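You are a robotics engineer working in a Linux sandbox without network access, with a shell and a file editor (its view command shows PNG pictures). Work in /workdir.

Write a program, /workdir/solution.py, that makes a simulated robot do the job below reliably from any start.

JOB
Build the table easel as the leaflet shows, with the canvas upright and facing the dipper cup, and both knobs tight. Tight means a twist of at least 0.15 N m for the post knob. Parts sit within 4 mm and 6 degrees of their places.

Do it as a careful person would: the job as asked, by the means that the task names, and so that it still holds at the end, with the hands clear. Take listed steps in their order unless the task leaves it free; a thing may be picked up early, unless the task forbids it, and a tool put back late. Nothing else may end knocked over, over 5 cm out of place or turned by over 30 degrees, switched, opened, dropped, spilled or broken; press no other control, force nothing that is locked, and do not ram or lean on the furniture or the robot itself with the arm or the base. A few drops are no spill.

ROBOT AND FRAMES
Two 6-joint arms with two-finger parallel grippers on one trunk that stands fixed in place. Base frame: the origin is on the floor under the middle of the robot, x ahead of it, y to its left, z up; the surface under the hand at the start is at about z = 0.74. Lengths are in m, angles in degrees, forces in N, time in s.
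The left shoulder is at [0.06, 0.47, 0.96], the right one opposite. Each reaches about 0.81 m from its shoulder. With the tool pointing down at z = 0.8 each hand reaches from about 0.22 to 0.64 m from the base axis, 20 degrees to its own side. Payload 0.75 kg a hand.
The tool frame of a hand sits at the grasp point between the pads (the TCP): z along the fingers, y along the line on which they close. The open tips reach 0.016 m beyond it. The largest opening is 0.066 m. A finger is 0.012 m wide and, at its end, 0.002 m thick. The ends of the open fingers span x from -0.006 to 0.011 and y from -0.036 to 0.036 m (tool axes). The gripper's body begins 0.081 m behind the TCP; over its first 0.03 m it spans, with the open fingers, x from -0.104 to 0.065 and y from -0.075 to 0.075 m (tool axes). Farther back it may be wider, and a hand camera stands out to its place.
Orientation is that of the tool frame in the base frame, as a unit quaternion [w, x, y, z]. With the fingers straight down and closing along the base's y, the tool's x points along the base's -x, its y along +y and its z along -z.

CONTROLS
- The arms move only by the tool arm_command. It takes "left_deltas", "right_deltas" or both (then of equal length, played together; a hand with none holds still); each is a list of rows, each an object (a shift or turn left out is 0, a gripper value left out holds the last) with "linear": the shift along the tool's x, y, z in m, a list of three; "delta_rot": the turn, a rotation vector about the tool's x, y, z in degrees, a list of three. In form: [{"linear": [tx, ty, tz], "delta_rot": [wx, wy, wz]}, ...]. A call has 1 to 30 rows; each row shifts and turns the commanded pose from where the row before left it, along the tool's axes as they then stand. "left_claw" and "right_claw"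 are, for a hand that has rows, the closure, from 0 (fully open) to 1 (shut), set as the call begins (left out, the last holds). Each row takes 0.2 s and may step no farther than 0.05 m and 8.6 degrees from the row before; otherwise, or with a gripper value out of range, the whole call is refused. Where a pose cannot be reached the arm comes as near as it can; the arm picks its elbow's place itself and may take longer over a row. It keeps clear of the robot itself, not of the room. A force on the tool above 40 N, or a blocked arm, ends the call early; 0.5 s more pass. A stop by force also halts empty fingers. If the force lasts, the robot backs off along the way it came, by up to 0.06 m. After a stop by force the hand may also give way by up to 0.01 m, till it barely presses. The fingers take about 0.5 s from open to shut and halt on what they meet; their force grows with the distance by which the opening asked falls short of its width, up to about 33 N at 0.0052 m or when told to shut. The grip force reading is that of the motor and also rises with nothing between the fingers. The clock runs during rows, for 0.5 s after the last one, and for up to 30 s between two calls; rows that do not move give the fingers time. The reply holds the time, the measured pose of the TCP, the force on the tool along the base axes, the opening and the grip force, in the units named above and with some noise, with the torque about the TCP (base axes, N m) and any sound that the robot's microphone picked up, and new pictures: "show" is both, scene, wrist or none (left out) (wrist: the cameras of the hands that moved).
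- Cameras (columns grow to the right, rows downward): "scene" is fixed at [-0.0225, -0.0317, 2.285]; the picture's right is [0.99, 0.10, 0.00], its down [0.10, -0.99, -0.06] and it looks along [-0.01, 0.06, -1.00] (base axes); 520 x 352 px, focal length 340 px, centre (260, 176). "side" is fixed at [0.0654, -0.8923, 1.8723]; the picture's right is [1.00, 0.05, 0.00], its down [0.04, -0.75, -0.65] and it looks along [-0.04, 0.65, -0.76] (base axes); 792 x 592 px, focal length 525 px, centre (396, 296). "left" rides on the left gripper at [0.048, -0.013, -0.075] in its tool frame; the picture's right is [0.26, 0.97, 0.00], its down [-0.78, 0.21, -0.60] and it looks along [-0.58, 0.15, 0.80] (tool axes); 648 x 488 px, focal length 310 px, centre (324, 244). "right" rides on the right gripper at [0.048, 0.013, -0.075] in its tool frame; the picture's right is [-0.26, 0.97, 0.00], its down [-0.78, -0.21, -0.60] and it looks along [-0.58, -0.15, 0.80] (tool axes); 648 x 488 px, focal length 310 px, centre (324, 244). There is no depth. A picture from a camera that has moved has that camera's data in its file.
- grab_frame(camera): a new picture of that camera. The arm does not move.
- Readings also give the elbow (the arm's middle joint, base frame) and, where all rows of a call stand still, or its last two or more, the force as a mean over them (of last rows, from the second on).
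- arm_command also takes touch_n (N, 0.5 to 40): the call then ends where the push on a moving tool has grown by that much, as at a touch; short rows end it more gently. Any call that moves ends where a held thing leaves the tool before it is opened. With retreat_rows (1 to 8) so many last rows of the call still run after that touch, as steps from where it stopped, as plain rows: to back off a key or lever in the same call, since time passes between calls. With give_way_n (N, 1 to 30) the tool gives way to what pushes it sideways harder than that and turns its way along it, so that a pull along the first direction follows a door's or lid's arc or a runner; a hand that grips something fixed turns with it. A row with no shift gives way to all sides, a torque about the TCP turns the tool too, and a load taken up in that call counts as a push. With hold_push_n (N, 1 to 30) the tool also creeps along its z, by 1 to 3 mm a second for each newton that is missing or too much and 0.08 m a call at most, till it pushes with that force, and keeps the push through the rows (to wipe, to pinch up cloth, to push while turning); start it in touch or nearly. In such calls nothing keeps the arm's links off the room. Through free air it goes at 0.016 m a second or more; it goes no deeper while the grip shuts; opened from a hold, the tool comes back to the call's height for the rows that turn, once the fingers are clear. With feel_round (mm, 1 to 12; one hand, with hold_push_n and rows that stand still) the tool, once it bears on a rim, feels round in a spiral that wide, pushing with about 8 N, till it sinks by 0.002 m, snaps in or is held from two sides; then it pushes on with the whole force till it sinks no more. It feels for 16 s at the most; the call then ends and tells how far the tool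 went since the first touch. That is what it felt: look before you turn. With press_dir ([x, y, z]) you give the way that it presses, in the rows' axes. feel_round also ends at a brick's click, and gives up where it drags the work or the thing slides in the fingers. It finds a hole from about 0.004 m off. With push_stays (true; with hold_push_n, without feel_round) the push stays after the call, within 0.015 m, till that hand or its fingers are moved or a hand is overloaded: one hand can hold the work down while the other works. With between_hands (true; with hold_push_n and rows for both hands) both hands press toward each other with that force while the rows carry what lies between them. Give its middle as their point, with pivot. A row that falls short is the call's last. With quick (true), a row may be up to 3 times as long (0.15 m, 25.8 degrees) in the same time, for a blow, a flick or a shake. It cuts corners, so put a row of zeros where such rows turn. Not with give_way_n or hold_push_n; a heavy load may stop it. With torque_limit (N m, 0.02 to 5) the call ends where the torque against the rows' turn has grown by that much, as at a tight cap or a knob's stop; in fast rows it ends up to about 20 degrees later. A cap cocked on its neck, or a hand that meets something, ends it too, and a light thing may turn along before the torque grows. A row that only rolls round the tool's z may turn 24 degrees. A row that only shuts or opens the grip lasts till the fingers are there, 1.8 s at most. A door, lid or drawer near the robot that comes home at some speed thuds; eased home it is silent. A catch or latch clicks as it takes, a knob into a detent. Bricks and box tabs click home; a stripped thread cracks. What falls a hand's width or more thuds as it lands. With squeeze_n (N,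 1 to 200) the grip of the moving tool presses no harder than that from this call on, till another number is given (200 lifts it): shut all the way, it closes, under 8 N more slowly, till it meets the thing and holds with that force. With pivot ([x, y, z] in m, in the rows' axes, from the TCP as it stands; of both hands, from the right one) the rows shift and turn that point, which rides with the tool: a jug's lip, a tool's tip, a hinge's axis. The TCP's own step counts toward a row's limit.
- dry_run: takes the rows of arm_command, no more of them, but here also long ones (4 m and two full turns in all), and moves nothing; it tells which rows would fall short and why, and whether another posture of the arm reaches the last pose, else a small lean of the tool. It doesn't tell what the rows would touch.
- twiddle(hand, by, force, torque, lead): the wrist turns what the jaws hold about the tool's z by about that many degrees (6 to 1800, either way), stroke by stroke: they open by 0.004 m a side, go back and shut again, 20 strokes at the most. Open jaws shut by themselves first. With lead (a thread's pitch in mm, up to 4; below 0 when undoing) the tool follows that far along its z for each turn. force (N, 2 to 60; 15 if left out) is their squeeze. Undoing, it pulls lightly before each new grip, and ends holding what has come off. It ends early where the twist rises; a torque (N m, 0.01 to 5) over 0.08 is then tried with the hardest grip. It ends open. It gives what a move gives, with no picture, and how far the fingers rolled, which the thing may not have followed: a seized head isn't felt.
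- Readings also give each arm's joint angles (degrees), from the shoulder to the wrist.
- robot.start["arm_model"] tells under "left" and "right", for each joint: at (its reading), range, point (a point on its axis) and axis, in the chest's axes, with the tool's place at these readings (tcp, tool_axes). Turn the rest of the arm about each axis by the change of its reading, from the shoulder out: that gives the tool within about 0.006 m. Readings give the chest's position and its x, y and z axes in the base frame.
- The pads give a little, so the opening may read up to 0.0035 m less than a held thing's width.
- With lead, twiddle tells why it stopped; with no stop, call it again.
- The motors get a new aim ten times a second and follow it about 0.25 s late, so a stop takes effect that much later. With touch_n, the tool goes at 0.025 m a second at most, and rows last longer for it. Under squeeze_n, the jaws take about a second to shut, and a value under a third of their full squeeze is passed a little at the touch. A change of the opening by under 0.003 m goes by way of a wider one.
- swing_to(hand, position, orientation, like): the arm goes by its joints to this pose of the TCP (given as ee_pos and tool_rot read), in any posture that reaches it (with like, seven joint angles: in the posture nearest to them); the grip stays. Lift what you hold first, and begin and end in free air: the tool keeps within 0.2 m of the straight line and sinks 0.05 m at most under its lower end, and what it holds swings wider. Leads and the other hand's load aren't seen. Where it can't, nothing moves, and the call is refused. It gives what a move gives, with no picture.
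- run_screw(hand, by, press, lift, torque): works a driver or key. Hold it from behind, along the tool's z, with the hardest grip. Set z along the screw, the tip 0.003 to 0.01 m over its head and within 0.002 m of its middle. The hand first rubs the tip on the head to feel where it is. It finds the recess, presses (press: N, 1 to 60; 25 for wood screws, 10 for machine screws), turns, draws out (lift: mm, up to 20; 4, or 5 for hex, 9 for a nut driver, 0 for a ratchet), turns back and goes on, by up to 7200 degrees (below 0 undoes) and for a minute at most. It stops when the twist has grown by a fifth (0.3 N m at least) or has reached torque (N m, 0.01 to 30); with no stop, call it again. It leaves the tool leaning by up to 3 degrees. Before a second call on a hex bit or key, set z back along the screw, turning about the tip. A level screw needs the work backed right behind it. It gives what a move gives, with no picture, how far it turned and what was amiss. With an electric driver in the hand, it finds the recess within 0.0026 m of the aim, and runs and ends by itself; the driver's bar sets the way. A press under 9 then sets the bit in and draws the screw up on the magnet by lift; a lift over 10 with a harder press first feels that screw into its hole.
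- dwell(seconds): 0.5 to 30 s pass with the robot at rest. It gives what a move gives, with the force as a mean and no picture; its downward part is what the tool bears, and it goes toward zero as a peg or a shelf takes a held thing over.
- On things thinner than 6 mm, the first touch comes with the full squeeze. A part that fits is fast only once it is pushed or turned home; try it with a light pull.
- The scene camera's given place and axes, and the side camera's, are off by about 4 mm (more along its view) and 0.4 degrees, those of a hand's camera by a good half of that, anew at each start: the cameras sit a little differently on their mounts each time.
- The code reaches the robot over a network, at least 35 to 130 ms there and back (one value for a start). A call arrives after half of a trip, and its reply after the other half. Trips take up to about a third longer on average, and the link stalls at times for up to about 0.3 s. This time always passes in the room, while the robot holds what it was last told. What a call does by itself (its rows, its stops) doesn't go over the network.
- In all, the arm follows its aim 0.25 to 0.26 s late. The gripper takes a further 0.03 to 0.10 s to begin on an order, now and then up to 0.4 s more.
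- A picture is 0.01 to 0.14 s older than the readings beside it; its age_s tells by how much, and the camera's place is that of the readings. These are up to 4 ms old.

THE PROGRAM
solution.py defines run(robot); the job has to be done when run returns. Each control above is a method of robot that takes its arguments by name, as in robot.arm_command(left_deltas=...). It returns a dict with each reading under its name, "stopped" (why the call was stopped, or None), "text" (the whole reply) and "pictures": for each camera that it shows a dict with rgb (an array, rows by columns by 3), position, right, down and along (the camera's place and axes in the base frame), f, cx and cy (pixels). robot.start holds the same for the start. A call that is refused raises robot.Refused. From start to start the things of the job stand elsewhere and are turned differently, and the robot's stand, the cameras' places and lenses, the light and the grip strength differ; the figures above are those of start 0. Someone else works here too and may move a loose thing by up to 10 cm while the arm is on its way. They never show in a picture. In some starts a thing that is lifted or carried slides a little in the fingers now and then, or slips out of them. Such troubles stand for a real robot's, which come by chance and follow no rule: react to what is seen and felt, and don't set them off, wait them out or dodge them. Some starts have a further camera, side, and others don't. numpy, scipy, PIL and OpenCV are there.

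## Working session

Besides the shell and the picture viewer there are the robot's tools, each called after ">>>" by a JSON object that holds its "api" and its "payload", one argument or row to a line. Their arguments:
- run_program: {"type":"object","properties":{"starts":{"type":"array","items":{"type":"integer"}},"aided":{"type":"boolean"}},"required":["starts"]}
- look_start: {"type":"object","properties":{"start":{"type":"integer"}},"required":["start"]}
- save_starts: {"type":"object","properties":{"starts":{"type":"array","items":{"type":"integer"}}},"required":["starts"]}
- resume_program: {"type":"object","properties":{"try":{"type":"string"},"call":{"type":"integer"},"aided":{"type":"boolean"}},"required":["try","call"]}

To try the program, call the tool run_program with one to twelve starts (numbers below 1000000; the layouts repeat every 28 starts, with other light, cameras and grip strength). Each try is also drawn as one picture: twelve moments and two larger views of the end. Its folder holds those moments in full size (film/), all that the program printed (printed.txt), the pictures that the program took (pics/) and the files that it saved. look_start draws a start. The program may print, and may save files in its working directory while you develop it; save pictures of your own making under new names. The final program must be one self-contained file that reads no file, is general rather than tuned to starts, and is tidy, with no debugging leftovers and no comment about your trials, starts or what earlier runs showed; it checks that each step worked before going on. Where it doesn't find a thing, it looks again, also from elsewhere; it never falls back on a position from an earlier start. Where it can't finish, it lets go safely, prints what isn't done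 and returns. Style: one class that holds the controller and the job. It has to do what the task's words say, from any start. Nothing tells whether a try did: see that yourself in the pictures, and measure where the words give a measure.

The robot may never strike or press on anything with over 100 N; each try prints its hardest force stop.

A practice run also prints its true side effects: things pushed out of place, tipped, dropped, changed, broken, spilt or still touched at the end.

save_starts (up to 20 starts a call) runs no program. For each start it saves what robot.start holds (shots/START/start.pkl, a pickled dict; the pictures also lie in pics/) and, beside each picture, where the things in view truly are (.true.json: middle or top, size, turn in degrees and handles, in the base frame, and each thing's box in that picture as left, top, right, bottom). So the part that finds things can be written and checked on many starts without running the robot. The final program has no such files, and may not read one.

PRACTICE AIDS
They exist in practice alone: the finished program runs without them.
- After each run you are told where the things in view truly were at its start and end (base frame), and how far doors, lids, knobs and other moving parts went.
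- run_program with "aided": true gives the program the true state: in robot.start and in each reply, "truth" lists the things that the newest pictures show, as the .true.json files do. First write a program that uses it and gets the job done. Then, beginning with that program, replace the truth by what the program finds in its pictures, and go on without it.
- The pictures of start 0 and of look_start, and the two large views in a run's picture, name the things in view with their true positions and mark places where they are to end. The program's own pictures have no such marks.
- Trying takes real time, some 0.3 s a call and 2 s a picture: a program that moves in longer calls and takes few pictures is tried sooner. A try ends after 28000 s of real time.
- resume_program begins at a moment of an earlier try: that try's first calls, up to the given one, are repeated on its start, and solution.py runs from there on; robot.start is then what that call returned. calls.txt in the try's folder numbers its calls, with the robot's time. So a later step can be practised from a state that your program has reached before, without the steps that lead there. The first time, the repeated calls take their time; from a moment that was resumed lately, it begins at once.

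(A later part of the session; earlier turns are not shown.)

```bash
cd /workdir && sed -n 1,270p src/e_control.py
```

```text
# ---------------------------------------------------------------- the easel

SITE = (340, 0, -90)
LIFT = 45.0
TOUCH = 10.0
TIGHT, FIRM = 0.23, 0.19
STROKE, FREE_THREAD = 300, 5 * 360
KIT = ("holder", "canvas", "ledge", "rail", "clamp", "collar", "collar", "cup", "leaflet",
       "knob", "knob")
LOOSE = ("collar", "ledge", "clamp", "rail", "knob", "cup")
SOCKET_FLOOR, COLLAR_TOP = 10.0, BLOCK_TOP + 26
WOOD_TOP, STUD_TOP = SOCKET_FLOOR + WOOD_LENGTH, SOCKET_FLOOR + POST_LENGTH
GROOVE_FLOOR, RECESS_FLOOR = COLLAR_TOP + 11.5, 12.0


def new_step(kind, x, y, z, mouth, peak, home=-1.5):
    """A part's seat on the foot, and three heights over it: where the part enters its fit, where it
    passes over all that is in the way, and how far down the hand takes it."""
    return Record(kind=kind, seat=shift(x, y, z), entry=mouth - z, rise=peak + 15 - z, home=home,
                  part=None, prepared=kind not in LOOSE)


def leaflet_steps():
    return [
        *(new_step("post", x, POST_LINE, SOCKET_FLOOR, BLOCK_TOP, 48) for x in POSTS_AT[::-1]),
        *(new_step("collar", x, POST_LINE, BLOCK_TOP, WOOD_TOP, STUD_TOP) for x in POSTS_AT),
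        new_step("ledge", 0, POST_LINE - 10, COLLAR_TOP, WOOD_TOP, STUD_TOP),
        new_step("canvas", 0, POST_LINE, GROOVE_FLOOR, COLLAR_TOP + 16, STUD_TOP),
        new_step("clamp", 0, POST_LINE, GROOVE_FLOOR + 86, WOOD_TOP, STUD_TOP),
        new_step("rail", 0, POST_LINE, WOOD_TOP, STUD_TOP, STUD_TOP + 5),
        *(new_step("knob", x, POST_LINE, WOOD_TOP + 12, STUD_TOP, STUD_TOP + 5, 4.5) for x in POSTS_AT),
        new_step("cup", 0, RECESS_AT, RECESS_FLOOR, PLATE, 40)]


def make_grips(points, yaws, tilts, best_tilt, width, leans=0, skews=0, shortfalls=0, **traits):
    """Tool poses in a thing's frame, for points given as (x, y, z, cost). A tilt above 0 lowers the
    side with the hand's camera. For awkward places the hand may also lean across the thing, stand
    askew or stop short; `pulled` is how the thing would move if it came into line with the jaws.
    `margin` is the least room that a grip needs, and `berth` is kept from other things on top."""
    index, yaw, tilt, lean, skew, short = grid(range(len(points)), yaws, tilts, leans, skews,
                                               shortfalls).T
    x, y, z, cost = np.array(points, float)[index.astype(int)].T
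    pulled = (shift(x, y - 0.33 * lean, z + np.radians(abs(lean)) * width / 2)
              @ turn(Z, skew) @ turn(X, lean) @ shift(-x, -y, -z))
    tool = shift(x, y, z) @ turn(Z, yaw) @ turn(Y, 180 - tilt) @ shift(-PAD[X], 0, -PAD[Z] - short)
    cost += 0.4 * abs(tilt - best_tilt) + 2 * (abs(lean) + short) + abs(skew)
    awkward = lean.any() or short.any()
    usual = {"opening": width + 14 + 2 * awkward, "margin": 0.2 if awkward else 1.5, "berth": 0}
    return Record(tool=pulled @ tool, pulled=pulled, width=width, cost=cost, sink=0.14 * abs(lean),
                  **{**usual, **traits})


def along_bar(cost):
    return [(x, 0, 13.5, cost * abs(x)) for x in span(88, 44)]


TWO_WAYS, FOUR_WAYS, ALL_WAYS = (0, 180), range(0, 360, 90), range(0, 360, 15)
GRIPS = {
    "foot": make_grips([(x, POST_LINE + y, 34, abs(y) / 3) for y in (0, -12, 12) for x in POSTS_AT],
                       (90, 270), span(40, 10), 0, 36, berth=14),
    "post": make_grips([(0, 0, 60, 0), (0, 0, 75, 2)], FOUR_WAYS, range(45, 86, 5), 55, 14),
    "collar": make_grips([(0, 0, 15, 0)], FOUR_WAYS, range(-60, 71, 2), 50, 26),
    "ledge": make_grips([(x, 0, 13.5, abs(x) / 2) for x in (0, 5, -5)], TWO_WAYS, span(50, 2), 18, 48),
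    "canvas": make_grips([(0, 0, 78, 0)], TWO_WAYS, span(50, 5), 15, 16, opening=40),
    "clamp": make_grips([(0, 0, 13.5, 0)], TWO_WAYS, span(50, 5), 15, 28),
    "rail": make_grips([(0, 0, 13.5, 0)], TWO_WAYS, span(50, 5), 15, 24),
    "knob": make_grips([(0, 0, 15, 0)], ALL_WAYS, span(50, 10), 0, 26),
    "cup": make_grips([(0, 0, 22, 0)], ALL_WAYS, span(50, 10), 0, 38),
}
# Good enough to move a part to a better spot on the table, not to mount it.
AWKWARD_GRIPS = {
    "collar": make_grips([(0, 0, 14, 0)], FOUR_WAYS, (-45, -30, 30, 40, 46, 50, 54, 58), 50, 26,
                         skews=span(24, 8), shortfalls=(0, 6, 11, 15)),
    "ledge": make_grips(along_bar(0.4), TWO_WAYS, span(50, 10), 0, 48, span(8, 4), span(10, 10)),
    "clamp": make_grips(along_bar(0.3), TWO_WAYS, span(50, 10), 0, 28, span(14, 7), span(10, 10)),
    "rail": make_grips(along_bar(0.3), TWO_WAYS, span(50, 10), 0, 24, span(16, 4), span(10, 10)),
    "knob": make_grips([(0, 0, 15, 0)], ALL_WAYS, (-50, -45, 45, 50, 55), 0, 26, shortfalls=(3, 6)),
    "cup": make_grips([(0, 0, 20, 0)], ALL_WAYS, (-50, -45, 45, 50, 55, 60), 0, 38, shortfalls=(3, 6)),
}
SCREWING = make_grips([(0, 0, 14, 0)], ALL_WAYS, 0, 0, 26)
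SCREWING.tool = SCREWING.tool @ shift(PAD[X], 0, 0)
SLEEVING = make_grips([(0, 0, 15, 0)], FOUR_WAYS, range(52, 71), 54, 26)
# Shut fingertips, corner first, just over the holes of a bar.
HOOKS = {kind: make_grips([(x, y, SHAPES[kind].size[Z] + 10, 0) for x in POSTS_AT], ALL_WAYS,
                          (-45, 45), 45, 0, shortfalls=5, opening=1)
         for kind, y in (("ledge", 10), ("clamp", 0), ("rail", 0))}
MOUNTING_GRIPS = {**GRIPS, "knob": SCREWING, "collar": SLEEVING}
# How far from its middle a part meets its guides.
FITS = {"ledge": (80, 0), "clamp": (80, 0), "rail": (80, 0), "canvas": (60, 0), "cup": (14, 14)}

# How a part may come to lie rolled over.
ROLLS = {"ledge": (0, 90, 180), "clamp": (0, 90, 180), "rail": (0, 90)}

# Expected size of each arm's errors: joint zeros, camera mount, place of the shoulder.
TUNE_SPREAD = np.array([1.5, 1.5, 1.5, 3, 3, 2, 1.5, 1.5, 1.5, .2, .2, .2, 4, 4, 4, .7, .7, .7])


def new_thing(kind, pose):
    return Record(kind=kind, shape=SHAPES[kind], pose=pose, seat=None,
                  support=0.0, shown=0.0, merit=0.0)


def new_move(option, up, index):
    """Taking or leaving a thing with one of the grips of an option."""
    grips = option.grips
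    return Record(arm=option.arm, thing=option.thing, goal=option.pose, cost=option.costs[up, index],
                  bend=1 - 2 * up, grip=grips.tool[index], sink=grips.sink[index], width=grips.width,
                  opening=grips.opening, final=True)


def all_moves(options):
    return [new_move(option, up, index) for option in options
            for up, index in np.argwhere(np.isfinite(option.costs))]


def ways_to_lie(kind):
    """Groups of the poses over a spot on the table in which a thing may be found, the likelier first."""
    if kind == "canvas":
        return [[shift(0, 0, 6)], lying_poses(SHAPES[kind], (-17, 17), heights=6)]
    if kind not in ROLLS:
        return [[np.eye(4)]]
    return [lying_poses(SHAPES[kind], ROLLS[kind], pitches, height)
            for pitches, height in ((0, 0), ((5, 10, 15), 0), ((0, 7), PLATE))]


def fallen_grips(part):
    """Grips from above on a part that lies rolled over, which leave its middle free."""
    lying, = lying_poses(part.shape, roll_of(part.pose))
    length, width, height = abs(lying[:3, :3]) @ part.shape.size
    points = [(x * length, 0, max(height - 12, 13.5), 20 * abs(x)) for x in (-.4, -.3, .3, .4)]
    grips = make_grips(points, TWO_WAYS, span(40, 10), 0, width)
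    grips.tool = inv(lying) @ grips.tool
    return grips


def tuned_base(hand, tune):
    return shift(*SHOULDER[hand]) @ twist(tune[12:]) @ inv(shift(*SHOULDER[hand]))


def tuned_tool(hand, tune, joints):
    return tuned_base(hand, tune) @ tool_pose(hand, joints + tune[:6])


def tuned_mount(hand, tune):
    return CAMERA[hand] @ twist(tune[6:12])


def way_out(tool, rise):
    """Where the empty hand comes from and goes back to: along its fingers if it leans far."""
    return np.where(tool[..., 2:3, 2:3] > -0.75, tool @ shift(0, 0, -60), shift(0, 0, rise) @ tool)


def hands_apart(moves):
    """Whether two hands can hold a thing at once with the grips of these moves."""
    hands = [moved_balls(move.grip, hand_balls(move.arm.hand, move.opening)) for move in moves]
    return gaps_between(*hands) > 15


def cheapest(moves):
    return min(filter(None, moves), key=lambda move: move.cost, default=None)


def without(things, *unwanted):
    return [thing for thing in things if all(thing is not other for other in unwanted)]


# ---------------------------------------------------------------- controller and job

class EaselBuilder:
    def __init__(self, robot):
        self.robot = robot
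        self.arms = {hand: Record(hand=hand, tune=np.zeros(18), bias=0, load=None, shut=False)
                     for hand in HANDS}
        self.things = []
        self.foot = self.site = self.front = self.table_ends = None
        self.steps = leaflet_steps()
        self.sightings = []
        self.random = np.random.default_rng(0)
        self.read(robot.start)
        for arm in self.arms.values():
            arm.aim = arm.target = arm.joints
            arm.way = np.zeros(6)

    # ------------------------------------------------------------ state of the arms

    def read(self, reply):
        for hand, arm in self.arms.items():
            w, x, y, z = reply[hand + "_tool_rot"]
            tool = shift(*np.multiply(reply[hand + "_ee_pos"], 1000))
            tool[:3, :3] = Rotation.from_quat([x, y, z, w]).as_matrix()
            rounded = np.delete(reply[hand + "_joint angles"], 2)
            exact = joint_angles(hand, tool, np.copysign(1, rounded[4]))
            arm.joints = exact if abs(exact - rounded).max() < 1.5 else rounded
            arm.opening = reply[hand + "_gripper_width"] * 1000
            arm.bearing = reply[hand + "_ft_force"][Z] > TOUCH
            if arm.load:
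                arm.load.pose = self.tool(arm) @ arm.hold
        return reply

    def other(self, arm):
        return self.arms[HANDS[arm.hand == "left"]]

    def tool(self, arm, joints=None):
        return tuned_tool(arm.hand, arm.tune, arm.joints if joints is None else joints)

    def solve(self, arm, tool, bend=None):
        bend = np.sign(arm.joints[4]) if bend is None else bend
        tool = inv(tuned_base(arm.hand, arm.tune)) @ tool
        return joint_angles(arm.hand, tool, bend) - arm.tune[:6]

    def body(self, arm, joints=None, opening=None):
        """Balls that fill the hand and the arm."""
        joints = arm.joints if joints is None else joints
        base = tuned_base(arm.hand, arm.tune)
        upper, fore, tool = (base @ link for link in links(arm.hand, joints + arm.tune[:6]))
        return np.concatenate([
            moved_balls(tool, hand_balls(arm.hand, arm.opening if opening is None else opening)),
            moved_balls(fore, grid(range(0, 300, 40), 0, 0, 40)),
            moved_balls(upper, grid(0, 0, range(100, 301, 50), 45))], -2)

    def clearance(self, arm, joints, opening=None, scene=None, partner=None):
        """The least gap round the arm and its load, for each row of joint angles. A load also
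        keeps its distance from the table's edge."""
        opening = arm.opening if opening is None else opening
        things = without(scene or self.things, arm.load) + [TABLE_TOP, PLATFORM]
        partner = self.body(self.other(arm)) if partner is None else partner
        rows, least = joints.reshape(-1, 6), np.empty(joints.shape[:-1])
        for some in batches(len(rows), 400):
            balls = self.body(arm, rows[some], opening)
            room = [stand_gap(arm.hand, rows[some], opening)]
            if arm.load:
                poses = self.tool(arm, rows[some]) @ arm.hold
                balls = np.concatenate([balls, moved_balls(poses, arm.load.shape.balls)], -2)
                room.append(np.maximum(poses[:, X, 3] - self.front, 5))
            room += [gaps(balls, things), gaps_between(balls[:, ::2], partner[::2]) - 20]
            least.flat[some] = np.min(room, axis=0)
        return least

    # ------------------------------------------------------------ moving

    def way_is_free(self, arm, stops, margin):
        if slack(np.array(stops[1:])).min() < 0 or (arm.load and np.ptp(np.sign(stops)[:, 4])):
            return False
        for fineness in (0.1, 1):
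            for a, b in zip(stops, stops[1:]):
                count = int(abs(b - a) @ (.7, .7, .6, .3, .3, .15) * fineness) + 3
                if self.clearance(arm, np.linspace(a, b, count)).min() < margin:
                    return False
        return True

    def route(self, arm, goal, direct):
        """A free way to the goal, as the joint angles to pass through."""
        ends = np.array([arm.joints, goal])
        room = self.clearance(arm, ends).min()
        margin = min(15, 0.8 * room, room) - 0.5
        if direct and self.way_is_free(arm, ends, margin):
            return ends
        for attempt in range(600):
            noise = self.random.normal(0, 1, (2, 6)) * (1, .6, 1, 1, 1, 1) - (0, 1.5, 0, 0, 0, 0)
            detour = np.clip(ends + noise * (2 + attempt / 20), LOWEST, HIGHEST)
            detour[:, 2] = np.maximum(detour[:, 2], np.clip(ends[:, 2], 40, 60))
            stops = [arm.joints, *detour, goal]
            if self.way_is_free(arm, stops, margin):
                return stops
        raise RuntimeError(f"the {arm.hand} arm found no free way")

    def swing(self, arm, goal):
        """Takes the arm through free air to the given joint angles. After a stop or a refusal it
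        plans anew from where it is, in shorter legs."""
        hitches = 0
```

```bash
cd /workdir && sed -n 270,490p src/e_control.py; cat src/f_afind.py
```

```text
        hitches = 0
        for _ in range(6):
            if abs(arm.joints - goal).max() < 1.5:
                return
            stops, legs = self.route(arm, goal, direct=hitches < 2), []
            for a, b in zip(stops, stops[1:]):
                count = abs((b - a) / (35, 25, 35, 70, 60, 100)).max() * (1 + 2 * hitches)
                legs += [leg for leg in np.linspace(a, b, int(count) + 2)[1:] if abs(leg[4]) > 12]
            hitches += not all(self.swing_leg(arm, leg) for leg in legs)
        raise RuntimeError(f"the {arm.hand} arm does not get through")

    def park(self):
        for arm in self.arms.values():
            self.swing(arm, PARKED)

    def swing_leg(self, arm, joints):
        """True if the arm went all the way."""
        way = np.tanh((joints - arm.joints) / 0.3)
        aim = joints - lag(arm.hand, joints, way)
        tool = tool_pose(arm.hand, aim)
        x, y, z, w = Rotation.from_matrix(tool[:3, :3]).as_quat().tolist()
        try:
            reply = self.robot.swing_to(hand=arm.hand, position=(tool[:3, 3] / 1000).tolist(),
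                                        orientation=[w, x, y, z], like=np.insert(aim, 2, 0).tolist())
        except self.robot.Refused:
            return False
        arm.aim, arm.target, arm.way, arm.bias = aim, joints, way, 0
        return not self.take_note(arm, reply)["stopped"]

    def steer(self, arm, aims, **options):
        """Sends the arm's aim through the given joint angles, one row for each."""
        tools = tool_pose(arm.hand, np.vstack([arm.aim, aims]))
        rows = [{"linear": (step[:3] / 1000).tolist(), "delta_rot": step[3:].tolist()}
                for step in untwist(inv(tools[:-1]) @ tools[1:])]
        for i in range(0, len(rows), 30):
            part = {arm.hand + "_deltas": rows[i:i + 30]}
            arm.aim = aims[i:i + 30][-1]
            reply = self.take_note(arm, self.robot.arm_command(**part, **options))
            if reply["stopped"]:
                break
        return reply

    def take_note(self, arm, reply):
        """Takes in the reply to a move. Raises LookupError if the load has left the fingers."""
        self.read(reply)
        if reply["stopped"]:
            arm.aim, arm.target = arm.joints - lag(arm.hand, arm.joints, 0) - arm.bias, arm.joints
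        if arm.load and arm.opening < arm.move.width - 6:
            lost, arm.load = arm.load, None
            raise LookupError(f"the {lost.kind} slipped out of the fingers", lost)
        return reply

    def follow(self, arm, path, **options):
        """Takes the joints along a path, aiming off to allow for their sag and friction."""
        aims = []
        for joints in path:
            arm.way, arm.target = np.clip(arm.way + (joints - arm.target) / 0.06, -1, 1), joints
            aims.append(joints - lag(arm.hand, joints, arm.way) - arm.bias)
        return self.steer(arm, np.array(aims), **options)

    def line(self, arm, start, goal, pace):
        """Joint angles along a straight line of the tool, `pace` millimetres apart."""
        motion = untwist(inv(start) @ goal)
        count = int(max(norm(motion[:3]) / pace, norm(motion[3:]) / (0.4 * pace))) + 1
        path = self.solve(arm, start @ twist(np.linspace(0, 1, count + 1)[1:, None] * motion))
        if np.isnan(path).any():
            raise RuntimeError(f"the {arm.hand} arm cannot reach that far")
        return path

    def glide(self, arm, goal, pace=10.0):
        self.follow(arm, self.line(arm, self.tool(arm, arm.target), goal, pace))

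    def feel_down(self, arm, goal, heights):
        """Takes the tool down through these heights over the goal, until it bears on something."""
        for height in heights:
            self.glide(arm, shift(0, 0, height) @ goal, 4)
            if arm.bearing:
                break

    def settle(self, arm, goal, points=((0, 0, 0),), tolerance=0.7):
        """Brings points of the tool exactly to their places for the goal, or over them if it bears
        on something. Each try backs off a little and comes down again, so that friction acts alike,
        and allows for the last miss."""
        for gain in (1, .7, .5, .5):
            target, above = self.solve(arm, shift(0, 0, (0, 5)) @ goal)
            back = above + np.where(above < target, -0.15, 0.15)
            if np.isnan(above - target).any():
                raise RuntimeError(f"the {arm.hand} arm cannot reach that far")
            away = self.line(arm, self.tool(arm, arm.target), self.tool(arm, back), 12)
            self.follow(arm, [*away, *np.linspace(back, target, 10)])
            miss = apply(self.tool(arm), np.array(points)) - apply(goal, np.array(points))
            if norm(miss * (1, 1, 0.5)).max() < tolerance:
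                break
            if arm.bearing:
                goal = shift(0, 0, max(miss[:, Z].mean(), 0) + 1) @ goal
            else:
                arm.bias = np.clip(arm.bias + gain * (arm.joints - target), -1, 1)

    def rub(self, arm, goal, points, radius):
        """Eases off and takes points of the tool twice round their places for the goal."""
        drift = (apply(self.tool(arm), points) - apply(goal, points)).mean(0)
        angles = np.linspace(0, 4 * np.pi, 28)
        swell = np.sqrt(np.clip(np.sin(angles / 4), 0, 1))
        motions = shift(radius * swell * np.cos(angles) - swell * drift[X] / 2,
                        radius * swell * np.sin(angles) - swell * drift[Y] / 2, 2 * swell)
        self.follow(arm, self.solve(arm, motions @ goal))

    def roll(self, arm, degrees, pace=23.0, **options):
        """Turns the hand about its own axis, clockwise as seen along the fingers."""
        change = np.array([0, 0, 0, 0, 0, SIDE[arm.hand] * degrees])
        steps = np.linspace(0, 1, int(abs(degrees) / pace) + 2)[1:, None]
        arm.target = arm.target + change
        return self.steer(arm, arm.aim + steps * change, **options)

    def set_jaws(self, arm, opening):
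        """Opens or shuts the fingers, and again if a stop has halted them."""
        arm.shut = opening == 0
        claw = {arm.hand + "_claw": float(np.clip(1 - opening / FULL_OPENING, 0, 1))}
        for _ in range(3):
            if not self.steer(arm, np.array([arm.aim] * 5), **claw)["stopped"]:
                break

    # ------------------------------------------------------------ looking

    def look(self, *arms):
        """New views from the cameras of these arms."""
        rows = {arm.hand + "_deltas": [{}] for arm in arms}
        reply = self.read(self.robot.arm_command(**rows, show="wrist"))
        return [self.make_view(arm, reply["pictures"][arm.hand]) for arm in arms]

    def make_view(self, arm, picture):
        mount = tuned_mount(arm.hand, arm.tune)
        view = Record(hand=arm.hand, joints=arm.joints, pose=self.tool(arm) @ mount, maps=None,
                      focal=picture["f"], centre=np.array([picture["cx"], picture["cy"]]) - 0.5,
                      image=cv2.GaussianBlur(picture["rgb"].astype(np.uint8), (0, 0), 0.7),
                      balls=self.body(self.other(arm)))
        view.free = finger_free(view, mount, arm.opening)
        return view

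    def viewpoints(self, arm, target, distances, slopes):
        """Joint angles that show the target in the half of the picture that the fingers leave
        free, with the place of the camera for each."""
        bearing, slope, roll, distance = grid(range(0, 360, 15), slopes, range(0, 360, 15),
                                              distances).T
        cameras = (shift(*target) @ turn(Z, bearing) @ turn(Y, 90 + slope) @ turn(Z, roll)
                   @ shift(0, 0, -distance) @ turn(X, -15))
        tools = cameras @ inv(tuned_mount(arm.hand, arm.tune))
        joints = np.vstack([self.solve(arm, tools, bend) for bend in (1, -1)])
        usable = (slack(joints) > 6) & (joints[:, 2] > 35)
        return joints[usable], np.vstack([cameras[:, :3, 3]] * 2)[usable]

    def go_and_see(self, arm, points, distances, slopes, across=(0, 0, 0), partner=None):
        """Brings the camera to a near place with a free line of sight to the points, if possible
        one that crosses the given direction."""
        middle = points.mean(0)
        joints, eyes = self.viewpoints(arm, middle, distances, slopes)
        cost = (abs(joints - arm.joints) @ (.2, .2, .2, .1, .1, .05) + 0.2 * norm(eyes - middle)
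                + 80 * abs(unit((eyes - middle) * (1, 1, 0)) @ across))
        partner = self.body(self.other(arm)) if partner is None else partner
        order, best = np.argsort(cost), (np.inf, None)
        for some in (order[part] for part in batches(len(order), 100)):
            if cost[some[0]] < best[0]:
                for i in some[self.clearance(arm, joints[some], partner=partner) > 25]:
                    if cost[i] < best[0]:
                        hidden = blocked(points, eyes[i], self.things, partner).mean()
                        best = min(best, (cost[i] + 150 * hidden, joints[i]), key=first)
        if best[1] is not None:
            self.swing(arm, best[1])
        return best[1] is not None

    def note_sighting(self, view, foot, place):
        """Keeps where a view shows the foot that stands at this place, as a measure of the arm's
        errors. Sightings that share a place are of the same pose."""
        if foot.support > 0.55 and foot.shown > 30:
            self.sightings.append(Record(hand=view.hand, joints=view.joints, place=place,
                                         seen=inv(view.pose) @ foot.pose,
                                         trust=np.linalg.cholesky(inv(foot.doubt)).T))

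    def learn_from_easel(self, views):
        before = self.foot.pose
        place = on_table(*before[:2, 3], heading(before))
        for view in views:
            loose = [(self.foot, UNKNOWN)] + [(part, MOUNTED * 2) for part in self.mounted()]
            self.set_easel(before)
            fit([view], loose, self.things, (3, 2, 2))
            self.note_sighting(view, self.foot, place)
        self.set_easel(place)
        if self.sightings[-1].place is place:
            self.calibrate()

    def calibrate(self):
        """Finds the errors of both arms from all sightings of the foot."""
        feet = np.array([s.place for s in self.sightings])
        groups, member = np.unique(feet[:, 0, 3], return_inverse=True)
        unseen = inv(np.array([s.seen for s in self.sightings]))
        joints, trust, hands = (np.array([getattr(s, key) for s in self.sightings])
                                for key in ("joints", "trust", "hand"))

        def misfit(values):
            x, y, yaw = values[36:].reshape(-1, 3)[member].T
            cameras = np.empty_like(feet)
            for hand, tune in zip(HANDS, values[:36].reshape(2, 18)):
                own = hands == hand
                cameras[own] = tuned_tool(hand, tune, joints[own]) @ tuned_mount(hand, tune)
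            errors = untwist(unseen @ inv(cameras) @ feet @ shift(x, y, 0) @ turn(Z, yaw))
            errors = (trust @ errors[..., None])[..., 0]
            errors /= (1 + norm(errors)[:, None] ** 2 / 16) ** 0.3
            return np.r_[errors.ravel(), values[:36] / np.tile(TUNE_SPREAD, 2), values[36:] / 50]

        start = np.r_[np.ravel([arm.tune for arm in self.arms.values()]), np.zeros(3 * len(groups))]
        result = least_squares(misfit, start, method="lm", ftol=1e-4)
        for arm, tune in zip(self.arms.values(), result.x[:36].reshape(2, 18)):
            arm.tune = tune
        x, y, yaw = result.x[36:].reshape(-1, 3)[member[-1]]
        self.set_easel(feet[-1] @ shift(x, y, 0) @ turn(Z, yaw))
        return norm(result.fun[:6 * len(feet)].reshape(-1, 6))


    # ------------------------------------------------------------ finding the things

    def look_down_at(self, arm, spots, distance=380):
        """Views of spots on the table from high above."""
        views = []
        for x, y in spots:
            if self.go_and_see(arm, np.array([(x, y, TABLE)]), (distance,), (65, 77, 89)):
                views += self.look(arm)
        return views

    def overview(self, arm):
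        side = -SIDE[arm.hand]
        views = self.look_down_at(arm, ((290, 350 * side), (560, 370 * side),
                                        (600, 100 * side), (300, 70 * side)))
        self.swing(arm, PARKED)
        return views

    def sight_foot(self, arm):
        """Looks about until this arm's camera, still uncorrected, shows the foot well."""
        spots = [(400, 50), (520, -50), (400, -150), (450, 200), (330, -30), (580, 100)]
        for spot in ([self.foot.pose[:2, 3]] if self.foot else []) + spots:
            for view in self.look_down_at(arm, [spot]):
                for _, pose in likely_poses(mosaics([view]), SHAPES["foot"], np.eye(4), 2):
                    foot = new_thing("foot", pose)
                    fit([view], [(foot, UNKNOWN)], [], (8, 6, 4, 3, 2, 2))
                    if foot.support > 0.7 and foot.shown > 100:
                        self.foot = self.foot or new_thing("foot", pose)
                        self.note_sighting(view, foot, self.foot.pose)
                        return self.swing(arm, PARKED)
        raise RuntimeError("the easel's foot was not found")

    def circle_foot(self, arm):
        """Sights the foot from seven postures that differ as much as they can."""
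        joints, _ = self.viewpoints(arm, self.foot.pose[:3, 3], (340, 380), (50, 60, 70, 80, 89))
        joints = self.random.permutation(joints)[:1500]
        joints = joints[self.clearance(arm, joints) > 20]
        postures, views = [joints[norm(joints - arm.joints).argmin()]], []
        while len(postures) < 7:
            apart = norm((joints[:, None] - np.array(postures)) * (1, 1, 1, .6, .8, .4)).min(1)
            postures.append(joints[apart.argmax()])
        while postures:
            self.swing(arm, postures.pop(norm(np.array(postures) - arm.joints).argmin()))
            views += self.look(arm)
            view, foot = views[-1], new_thing("foot", self.foot.pose)
            turns = grid(0, 0, 0, span(6, .5), span(6, .5), span(6, 2))
            foot.pose = hunt([view], [foot], view.pose, turns, []) @ foot.pose
            fit([view], [(foot, UNKNOWN)], [], (8, 6, 4, 3, 2, 2))
            self.note_sighting(view, foot, self.sightings[0].place)
        return views

    def survey(self):
        """Learns the arms' errors from views of the foot, then finds everything on the table."""
        self.things, self.foot, self.sightings, views = [UNSEEN], None, [], []
        self.park()
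        for arm in self.arms.values():
            self.sight_foot(arm)
        self.calibrate()
        for arm in self.arms.values():
            views += self.circle_foot(arm) + self.overview(arm)
        misfits = self.calibrate()
        if len(misfits) < 10 or np.median(misfits) > 3:
            return False
        for view in views:
            tune = self.arms[view.hand].tune
            view.pose = tuned_tool(view.hand, tune, view.joints) @ tuned_mount(view.hand, tune)
        self.things, mosaic = [self.foot], mosaics(views)
        for kind in KIT:
            self.add(self.find(kind, ways_to_lie(kind)[0][0], views, mosaic), views)
        self.front = max(table_front(mosaic), self.extent(X)[0] - 70)
        self.table_ends = self.fence()
        self.things.append(self.table_ends)
        return True

    def extent(self, axis):
        """From where to where the job's own things lie."""
        values = np.hstack([apply(thing.pose, thing.shape.points)[:, axis] for thing in self.things
                            if thing.kind not in ("leaflet", "obstacle")])
        return values.min(), values.max()

    def fence(self):
        """The two ends of the table, where other work lies."""
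        right, left = self.extent(Y)
        return obstacle((170, 1000, max(450, left + 50), 900, 0, 830),
                        (170, 1000, -900, min(-450, right - 50), 0, 830))

    def no_ground(self, overhang):
        """Where nothing may be put."""
        return [PLATFORM, self.table_ends, obstacle((-400, self.front - overhang, -900, 900, 0, 830))]

    def find(self, kind, lying, views, mosaic, middle=(450, 0), reach=(600, 560)):
        """The best match for a thing of this kind that lies this way where no known thing stands."""
        matches = [new_thing(kind, np.eye(4))]
        likely = [(merit / (1 + norm((pose[:2, 3] - middle) / reach) ** 8), pose)
                  for merit, pose in likely_poses(mosaic, SHAPES[kind], lying, 300)]
        for merit, pose in sorted(likely, key=first, reverse=True):
            if gap_to(new_thing(kind, pose), self.things + [PLATFORM]) < -3:
                continue
            if kind == "leaflet":
                slides = grid(span(100, 3), 0, 0, 0, 0, 0)
                leaflet = new_thing(kind, pose)
                nearest = best_views(views, leaflet, self.things, 4)
                pose = hunt(nearest, [leaflet], pose, slides, self.things) @ pose
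            for flip in TWO_WAYS[:1 + (kind == "ledge")]:
                thing = new_thing(kind, pose @ turn(Z, flip))
                fit(best_views(views, thing, self.things), [(thing, support_at(pose))], self.things,
                    (5, 4, 3, 2))
                thing.merit = merit * thing.support ** 2
                matches.append(thing)
            if len(matches) > 8:
                break
        return max(matches, key=lambda thing: thing.merit)

    def add(self, thing, views):
        """Takes a thing into the scene, with what belongs to it."""
        if thing.kind == "canvas":
            painted = []
            for side in (-1, 1):
                colours = colour_of(views, thing, grid(span(50, 5), 8.5 * side, range(25, 85, 5)),
                                    self.things) + 0.01
                painted.append((np.log(colours[:, 2] / colours[:, 0]) > 0.3).sum() / (len(colours) + 20))
            thing.pose = thing.pose @ turn(Z, 180 * np.argmax(painted))
            self.things.append(new_thing("rest", on_table(*thing.pose[:2, 3], heading(thing.pose))))
        self.things.append(thing)
        if thing.kind == "foot":
            self.foot = thing
            self.set_easel(thing.pose)
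            self.things += self.mounted()
        if thing.kind == "holder":
            posts = [new_thing("post", thing.pose @ shift(x, 0, 6)) for x in (-35, 35)]
            for post in posts:
                fit(best_views(views, post, self.things), [(post, ON_TABLE)], self.things, (4, 3, 2))
            self.things += sorted(posts, key=lambda post: post.support)[len(self.mounted("post")):]

    def belongings(self, thing):
        """What stands on a thing or under it, and so moves with it."""
        kinds = {"post": ("holder", "post"), "canvas": ("rest",)}.get(thing.kind, ())
        others = [other for other in self.things if other.kind in kinds and other.seat is None]
        return self.mounted() if thing is self.foot else others

    def locate(self, thing, views):
        """Finds a thing near its supposed place. Raises LookupError if it is gone."""
        yaws = {15: 0, 90: span(24, 3)}.get(thing.shape.period, span(10, 1))
        before, held = thing.pose, any(arm.load is thing for arm in self.arms.values())
        plane = before if held else before @ turn(X, -roll_of(before))
        thing.pose = hunt(views, [thing], plane, grid(span(9, 1), span(9, 1), 0, 0, 0, yaws),
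                          self.things) @ before
        fit(views, [(thing, support_at(before))], self.things, (4, 3, 2, 2))
        if thing.support < 0.4:
            thing.pose = before
            raise LookupError(f"the {thing.kind} is not where it was", thing)

    def seek(self, lost):
        """Looks for a thing that has moved: round its last place, then all over the table."""
        x, y = lost.pose[:2, 3]
        group = [lost, *self.belongings(lost)]
        top = TABLE + 30 + max(thing.shape.size[Z] for thing in group)
        guard = obstacle((x - 200, x + 200, y - 200, y + 200, 0, top))
        self.withdraw()
        fences = [thing for thing in self.things if thing.kind == "obstacle"]
        known = without(self.things, *group, *fences)
        kind, views = "holder" if lost.kind == "post" else lost.kind, []
        for wide in (False, True):
            self.things = known + fences + [guard]
            self.park()
            if wide:
                views += sum(map(self.overview, self.arms.values()), [])
            else:
                views += self.look_down_at(self.arms[HANDS[int(y < 0)]],
                                           grid((x - 40, x + 40), (y - 40, y + 40)), 320)
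            self.things, mosaic = list(known), mosaics(views)
            for lyings in ways_to_lie(kind):
                found = max((self.find(kind, lying, views, mosaic, (x, y), 800 if wide else 200)
                             for lying in lyings), key=lambda thing: thing.merit * thing.shown)
                if found.merit > (0.15 if wide else 0.3):
                    self.add(found, views)
                    return self.things.append(self.fence())
        raise RuntimeError(f"the {lost.kind} was not found again")
```

```bash
cd /workdir && cat src/f_plan.py; cat src/i_job.py src/z_main.py
```

```text
    # ------------------------------------------------------------ choosing grips

    def rate(self, arm, thing, pose, rise, grips, scene, wanted=True):
        """The cost of each wanted grip, with the wrist bent either way, for taking or leaving the
        thing at this pose by a vertical stroke of `rise`. Infinite where it cannot be done."""
        cost = np.full((2, len(grips.tool)), np.inf)
        up, index = np.nonzero(np.broadcast_to(wanted, cost.shape))
        heights = np.linspace(0, rise, int(rise / 30) + 2)
        stroke = (shift(0, 0, heights) @ pose)[:, None] @ grips.tool[index]
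        away = way_out(stroke[0], rise)
        joints = self.solve(arm, np.concatenate([stroke, [(stroke[0] + away) / 2, away]]), 1 - 2 * up)
        room = slack(joints).min(0)
        usable = (room > grips.margin) & (np.ptp(joints, axis=0).max(-1) < 90)
        if usable.any():
            joints, resting = joints[:, usable], self.body(self.other(arm), PARKED)
            gap = self.clearance(arm, joints, grips.opening, without(scene, thing), resting)
            hand = moved_balls(self.tool(arm, joints[0]), hand_balls(arm.hand, grips.opening))
            fingers, palm = (gaps(balls, [Record(shape=thing.shape, pose=pose)])
                             for balls in np.split(hand, [2 * len(FINGER_BALLS)], axis=1))
            tight = np.min([gap.min(0) - grips.berth, gap[-1] - 8, 2 * fingers - 2, palm - 3], axis=0)
            cost[up[usable], index[usable]] = (
                np.where(tight > grips.margin, 0, np.inf) + 3 * np.maximum(8 - tight, 0)
                + np.maximum(14 - room[usable], 0) + 10 * np.maximum(3 - np.minimum(tight, room[usable]), 0)
                + 0.4 * np.maximum(55 - joints[..., 2].min(0), 0))
        return cost

    def options(self, thing, poses, rise, grips, scene, wanted=True):
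        """For each arm and each of the poses that it can serve, the costs of the grips there."""
        options = [Record(arm=arm, thing=thing, pose=pose, grips=grips,
                          costs=self.rate(arm, thing, pose, rise, grips, scene, wanted) + grips.cost)
                   for arm in self.arms.values() for pose in poses]
        return [option for option in options if np.isfinite(option.costs).any()]

    def seat_options(self, step, part, scene):
        turns = range(0, 360, max(90, part.shape.period))
        poses = self.site @ step.seat @ turn(Z, turns)
        return self.options(part, poses, step.rise, MOUNTING_GRIPS[step.kind], scene)

    def best_move(self, thing, options, pose, scene, few=False):
        """The best of the options, or of a few of the better ones, that also lets the hand take or
        leave the thing at this pose."""
        moves = []
        for arm in self.arms.values():
            own = [option for option in options if option.arm is arm]
            if not own:
                continue
            costs = np.array([option.costs for option in own])
            promise = costs.min(0) + self.random.uniform(0, 30, costs.shape[1:])
            wanted = promise < (np.sort(promise, axis=None)[24] if few else np.inf)
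            costs += self.rate(arm, thing, pose, LIFT, own[0].grips, scene, wanted)
            k, up, index = np.unravel_index(costs.argmin(), costs.shape)
            moves.append(new_move(own[k], up, index))
            moves[-1].thing, moves[-1].cost = thing, costs.min()
        return cheapest(move for move in moves if move.cost < np.inf)

    def taking_options(self, part):
        """The ways to take a part from where it lies: awkward ones only if there is no good one."""
        options = self.options(part, [part.pose], LIFT, GRIPS[part.kind], self.things)
        if any(option.costs.min() < 45 for option in options):
            return options
        grips = AWKWARD_GRIPS[part.kind]
        room = gap_to(part, without(self.things, part) + [PLATFORM], part.pose @ grips.pulled)
        wanted = room > min(4, room.max() - 2)
        return self.options(part, [part.pose], LIFT, grips, self.things, wanted) or options

    def scene_at(self, step):
        """The things as they will stand when this step begins."""
        earlier = list(itertools.takewhile(lambda other: other is not step, self.steps))
        gone = {"foot"} | {other.kind for other in earlier}
        return ([thing for thing in self.things if thing.kind not in gone]
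                + [new_thing("foot", self.site)]
                + [new_thing(other.kind, self.site @ other.seat) for other in earlier])

    def candidates(self, step):
        """The parts that are left for a step, first the one that lies on the side of its seat."""
        parts = [thing for thing in self.things if thing.kind == step.kind and thing.seat is None]
        return sorted(parts, key=lambda part: part.pose[1, 3] * step.seat[0, 3])

    def free_spots(self, part, taboo):
        """Poses on the table with room round the part, the handier ones mostly first."""
        x, y, yaw = grid(range(250, 610, 25), span(450, 25), range(0, 360, 30)).T
        effort = norm(np.c_[x, y] - (part.pose[:2, 3] + self.site[:2, 3]) / 2)
        order = np.argsort(effort + self.random.uniform(0, 250, len(x)))
        others = [*without(self.things, part), *self.no_ground(0), *taboo]
        for some in np.array_split(order, 50):
            poses = on_table(x[some], y[some], yaw[some])
            yield from poses[gap_to(part, others, poses) > 22]

    def move_aside(self, part, step, taboo=()):
        """A move to a free spot on the table: one from which the part can go straight to the seat of
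        this step, or else one that is halfway there."""
        taking, future, moves = self.taking_options(part), self.scene_at(step), []
        onward = self.seat_options(step, part, future)
        for spot in itertools.islice(self.free_spots(part, taboo), 600 if taking else 0):
            move = self.best_move(part, taking, spot, self.things, few=True)
            if move:
                later = self.best_move(part, onward, spot, future, few=True)
                move.goal, move.final, move.halfway = spot, False, not later
                move.cost += later.cost if later else 200 + norm(spot[:2, 3] - self.site[:2, 3]) / 2
                moves.append(move)
                if sum(not other.halfway for other in moves) == 10:
                    break
        return cheapest(moves)

    def straight_move(self, step, parts, scene):
        onward = self.seat_options(step, parts[0], scene)
        return cheapest(self.best_move(part, onward, part.pose, scene) for part in parts)

    def plan(self, step):
        """The next move for a step: to the seat if that can be done, else to a better spot."""
        parts = self.candidates(step)
        if step.kind not in LOOSE:
            return self.straight_move(step, parts, self.things)
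        moves = itertools.chain((self.straight_move(step, [part], self.things) for part in parts),
                                (self.move_aside(part, step) for part in parts))
        return next(filter(None, moves), None)

    def plan_handover(self, part):
        """Two moves that set a fallen part upright: one hand takes it as it lies and holds it out,
        the other takes it over and leaves it on a free spot."""
        spots = list(itertools.islice(self.free_spots(part, ()), 0, 200, 10))
        giving = all_moves(self.options(part, [part.pose], LIFT, fallen_grips(part), self.things))
        taking = all_moves(self.options(part, spots, LIFT, GRIPS[part.kind], self.things))
        pairs = [(give, take) for give in giving for take in taking[::len(taking) // 300 + 1]
                 if give.arm is not take.arm]
        pairs.sort(key=lambda pair: pair[0].cost + pair[1].cost + self.random.uniform(0, 30))
        for give, take in itertools.islice(filter(hands_apart, pairs), 100):
            meeting = self.meeting_pose(give, take)
            if meeting is not None:
                give.goal = meeting
                return give, take
        raise RuntimeError(f"the {part.kind} lies rolled over and cannot be set upright")

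    def meeting_pose(self, *moves):
        """A low pose in the air at which both hands can hold the thing with these grips."""
        part, places = moves[0].thing, self.random.uniform((280, -200, 840), (520, 200, 1120), (6000, 3))
        poses = shift(*places[places[:, Z].argsort()].T)
        poses[:, :3, :3] = Rotation.from_quat(self.random.normal(0, 1, (6000, 4))).as_matrix()
        others, strokes = without(self.things, part), []
        for move in moves:
            tools = poses @ move.grip
            strokes.append(self.solve(move.arm, np.stack([tools, way_out(tools, LIFT)], 1), move.bend))
        strokes = np.stack(strokes, 1)
        usable = ((slack(strokes) > 12) & (strokes[..., 2] > 55)).all((1, 2))
        usable &= (np.ptp(strokes, axis=2) < 40).all((1, 2))
        for pose, joints in zip(poses[usable], strokes[usable]):
            bodies = [self.body(move.arm, own, move.opening) for move, own in zip(moves, joints)]
            room = [gap_to(part, others, pose), gaps_between(bodies[0], bodies[1].reshape(-1, 4)) + 15]
            room += [self.clearance(move.arm, own, move.opening, others, self.body(self.other(move.arm), PARKED))
                     for move, own in zip(moves, joints)]
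            if np.hstack(room).min() > 20:
                return pose
        return None

    # ------------------------------------------------------------ planning the foot's place

    def loose_parts(self):
        return [thing for thing in self.things if thing.kind in LOOSE and thing.seat is None]

    def foot_path(self, site):
        """Poses that take the foot to the site clear of what must stay and past few loose parts,
        and the cost of that."""
        loose = self.loose_parts()
        fixed = without(self.things, self.foot, *loose) + self.no_ground(20)
        start, end = self.foot.pose[:2, 3], site[:2, 3]
        short = wrap(heading(site) - heading(self.foot.pose))
        margin = min(12, gap_to(self.foot, fixed) - 1)
        progress, best = np.linspace(0, 1, 25), (None, np.inf)
        for sweep, detour, turning in itertools.product(
                {short, short - np.copysign(360 * (abs(short) > 120), short)},
                grid(span(40, 40), span(40, 40)), ((0, 1), (0, .5), (.5, 1), (.4, .6))):
            places = (start + progress[:, None] * (end - start)
                      + (1 - abs(2 * progress[:, None] - 1)) * detour)
            yaws = heading(self.foot.pose) + np.interp(progress, turning, (0, sweep))
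            path = on_table(*places.T, yaws)
            cost = 0.3 * norm(detour) + 0.1 * abs(sweep) - 5 * np.ptp(turning)
            if cost < best[1]:
                room = gap_to(self.foot, fixed, path).min()
                if room > margin:
                    cost += 2 * max(20 - room, 0) + 25 * len(self.swept(path, loose))
                    best = min(best, (path, cost), key=second)
        return best

    def swept(self, path, parts):
        foot = new_thing("foot", np.eye(4))
        return [part for part in parts if gap_to(part, [foot], inv(path) @ part.pose).min() < 14]

    def choose_site(self):
        """A place for the easel that both hands reach, and that the posts and the canvas can be
        brought to in one go."""
        fixed = without(self.things, self.foot, *self.loose_parts()) + self.no_ground(20)
        offsets = grid(span(40, 20), span(60, 20), span(15, 15))
        sites = on_table(*(offsets + SITE).T)
        room = gap_to(self.foot, fixed, sites)
        cost = norm(offsets) + 3 * np.maximum(35 - room, 0)
        for self.site in sites[np.argsort(cost)[:40]]:
            if all(self.straight_move(step, self.candidates(step), self.scene_at(step))
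                   for step in self.steps if step.kind not in LOOSE):
                if self.foot_path(self.site)[0] is not None:
                    return
        raise RuntimeError("there is no place to build the easel")

    def plan_clearing(self, step, path):
        """A move that takes the part for a step out of the foot's way, or to a spot from which it can
        go straight to its seat. None if there is no need or no way yet."""
        part = self.candidates(step)[0]
        swept = self.swept(path, [part])
        if not swept and self.straight_move(step, [part], self.scene_at(step)):
            return None
        move = self.move_aside(part, step, [new_thing("foot", pose) for pose in path[::-3]])
        return move if move and (swept or not move.halfway) else None

    def plan_drag(self, path):
        """The grip that takes the foot farthest along its path, with the part that it covers."""
        grips, moves = GRIPS["foot"], []
        for arm in self.arms.values():
            costs, joints = grips.cost, None
            for count, pose in enumerate(path, 1):
                before, joints = joints, np.array([self.solve(arm, pose @ grips.tool, bend)
                                                   for bend in (1, -1)])
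                going = np.isfinite(costs) & (count == 1 or abs(joints - before).max(-1) < 40)
                costs = np.maximum(costs, grips.cost + self.rate(
                    arm, self.foot, pose, LIFT, grips, self.things, going))
                if np.isinf(costs).all():
                    break
                option = Record(arm=arm, thing=self.foot, pose=pose, grips=grips,
                                costs=costs - 5 * count - 30 * (count == len(path)))
                moves.append(new_move(option, *np.unravel_index(costs.argmin(), costs.shape)))
                moves[-1].path = path[:count]
        return cheapest(move for move in moves if len(move.path) > 2)

    # ------------------------------------------------------------ the job

    def persist(self, action, tries, failure):
        """Repeats an action until it reports success, finding again whatever goes astray."""
        for _ in range(tries):
            try:
                for part in self.loose_parts():
                    if roll_of(part.pose):
                        self.set_upright(part)
                if action():
                    return
            except LookupError as mishap:
                reason, lost = mishap.args
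                print(f"Looking again: {reason}.")
                self.seek(lost)
        raise RuntimeError(failure)

    def prepare(self):
        """One move toward having the foot at its site and each part where it can be mounted from.
        True if nothing is left to do."""
        path, _ = self.foot_path(self.site)
        if path is None:
            raise RuntimeError("there is no free way for the foot")
        for step in self.steps:
            if not step.prepared or step.kind in LOOSE and self.swept(path, self.candidates(step)[:1]):
                move = self.plan_clearing(step, path)
                if move:
                    self.relay(move)
                step.prepared = True
                if move:
                    return False
        miss = untwist(inv(self.site) @ self.foot.pose)
        if norm(miss[:2]) < 10 and abs(miss[5]) < 4:
            self.site = self.foot.pose
            return True
        move = self.plan_drag(path)
        if move is None:
            raise RuntimeError("the foot cannot be brought within reach of both hands")
        self.drag(move)
        return False

    def advance(self, step):
        """One move for a step of the leaflet. True if the step is done."""
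        if not self.mounted():
            self.persist(self.prepare, 25, "the foot could not be brought to its place")
        self.site = on_table(*self.foot.pose[:2, 3], heading(self.foot.pose))
        move = self.plan(step)
        if move is None and step.kind in HOOKS:
            return self.draw_out(self.candidates(step)[0])
        if move is None:
            raise RuntimeError(f"the {step.kind} cannot be reached")
        if move.final:
            self.take(move)
            self.lift(move.arm)
            self.mount(step, move)
        else:
            self.relay(move)
        return move.final

    def build(self):
        self.persist(self.survey, 2, "the cameras could not be calibrated")
        self.choose_site()
        for step in self.steps:
            self.persist(functools.partial(self.advance, step), 8, f"the {step.kind} does not go in")

    def withdraw(self):
        """Leaves what a hand still holds, where it was taken from if the way is open, and parks."""
        troubles = RuntimeError, LookupError, self.robot.Refused
        for arm in self.arms.values():
            with contextlib.suppress(*troubles):
                if arm.load and self.clearance(arm, arm.joints) > 2:
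                    self.put_down(arm.move, arm.move.origin)
            with contextlib.suppress(*troubles):
                if arm.shut:
                    self.release(arm.move, LIFT)
        with contextlib.suppress(*troubles):
            self.park()

    def run(self):
        try:
            self.build()
        except (RuntimeError, LookupError, ValueError, self.robot.Refused) as trouble:
            print(f"Stopped: {trouble}.")
        self.withdraw()
        missing = [step.kind for step in self.steps if not step.part]
        print(f"Not done: {', '.join(missing)}." if missing else "The easel is built.")


def run(robot):
    EaselBuilder(robot).run()
```

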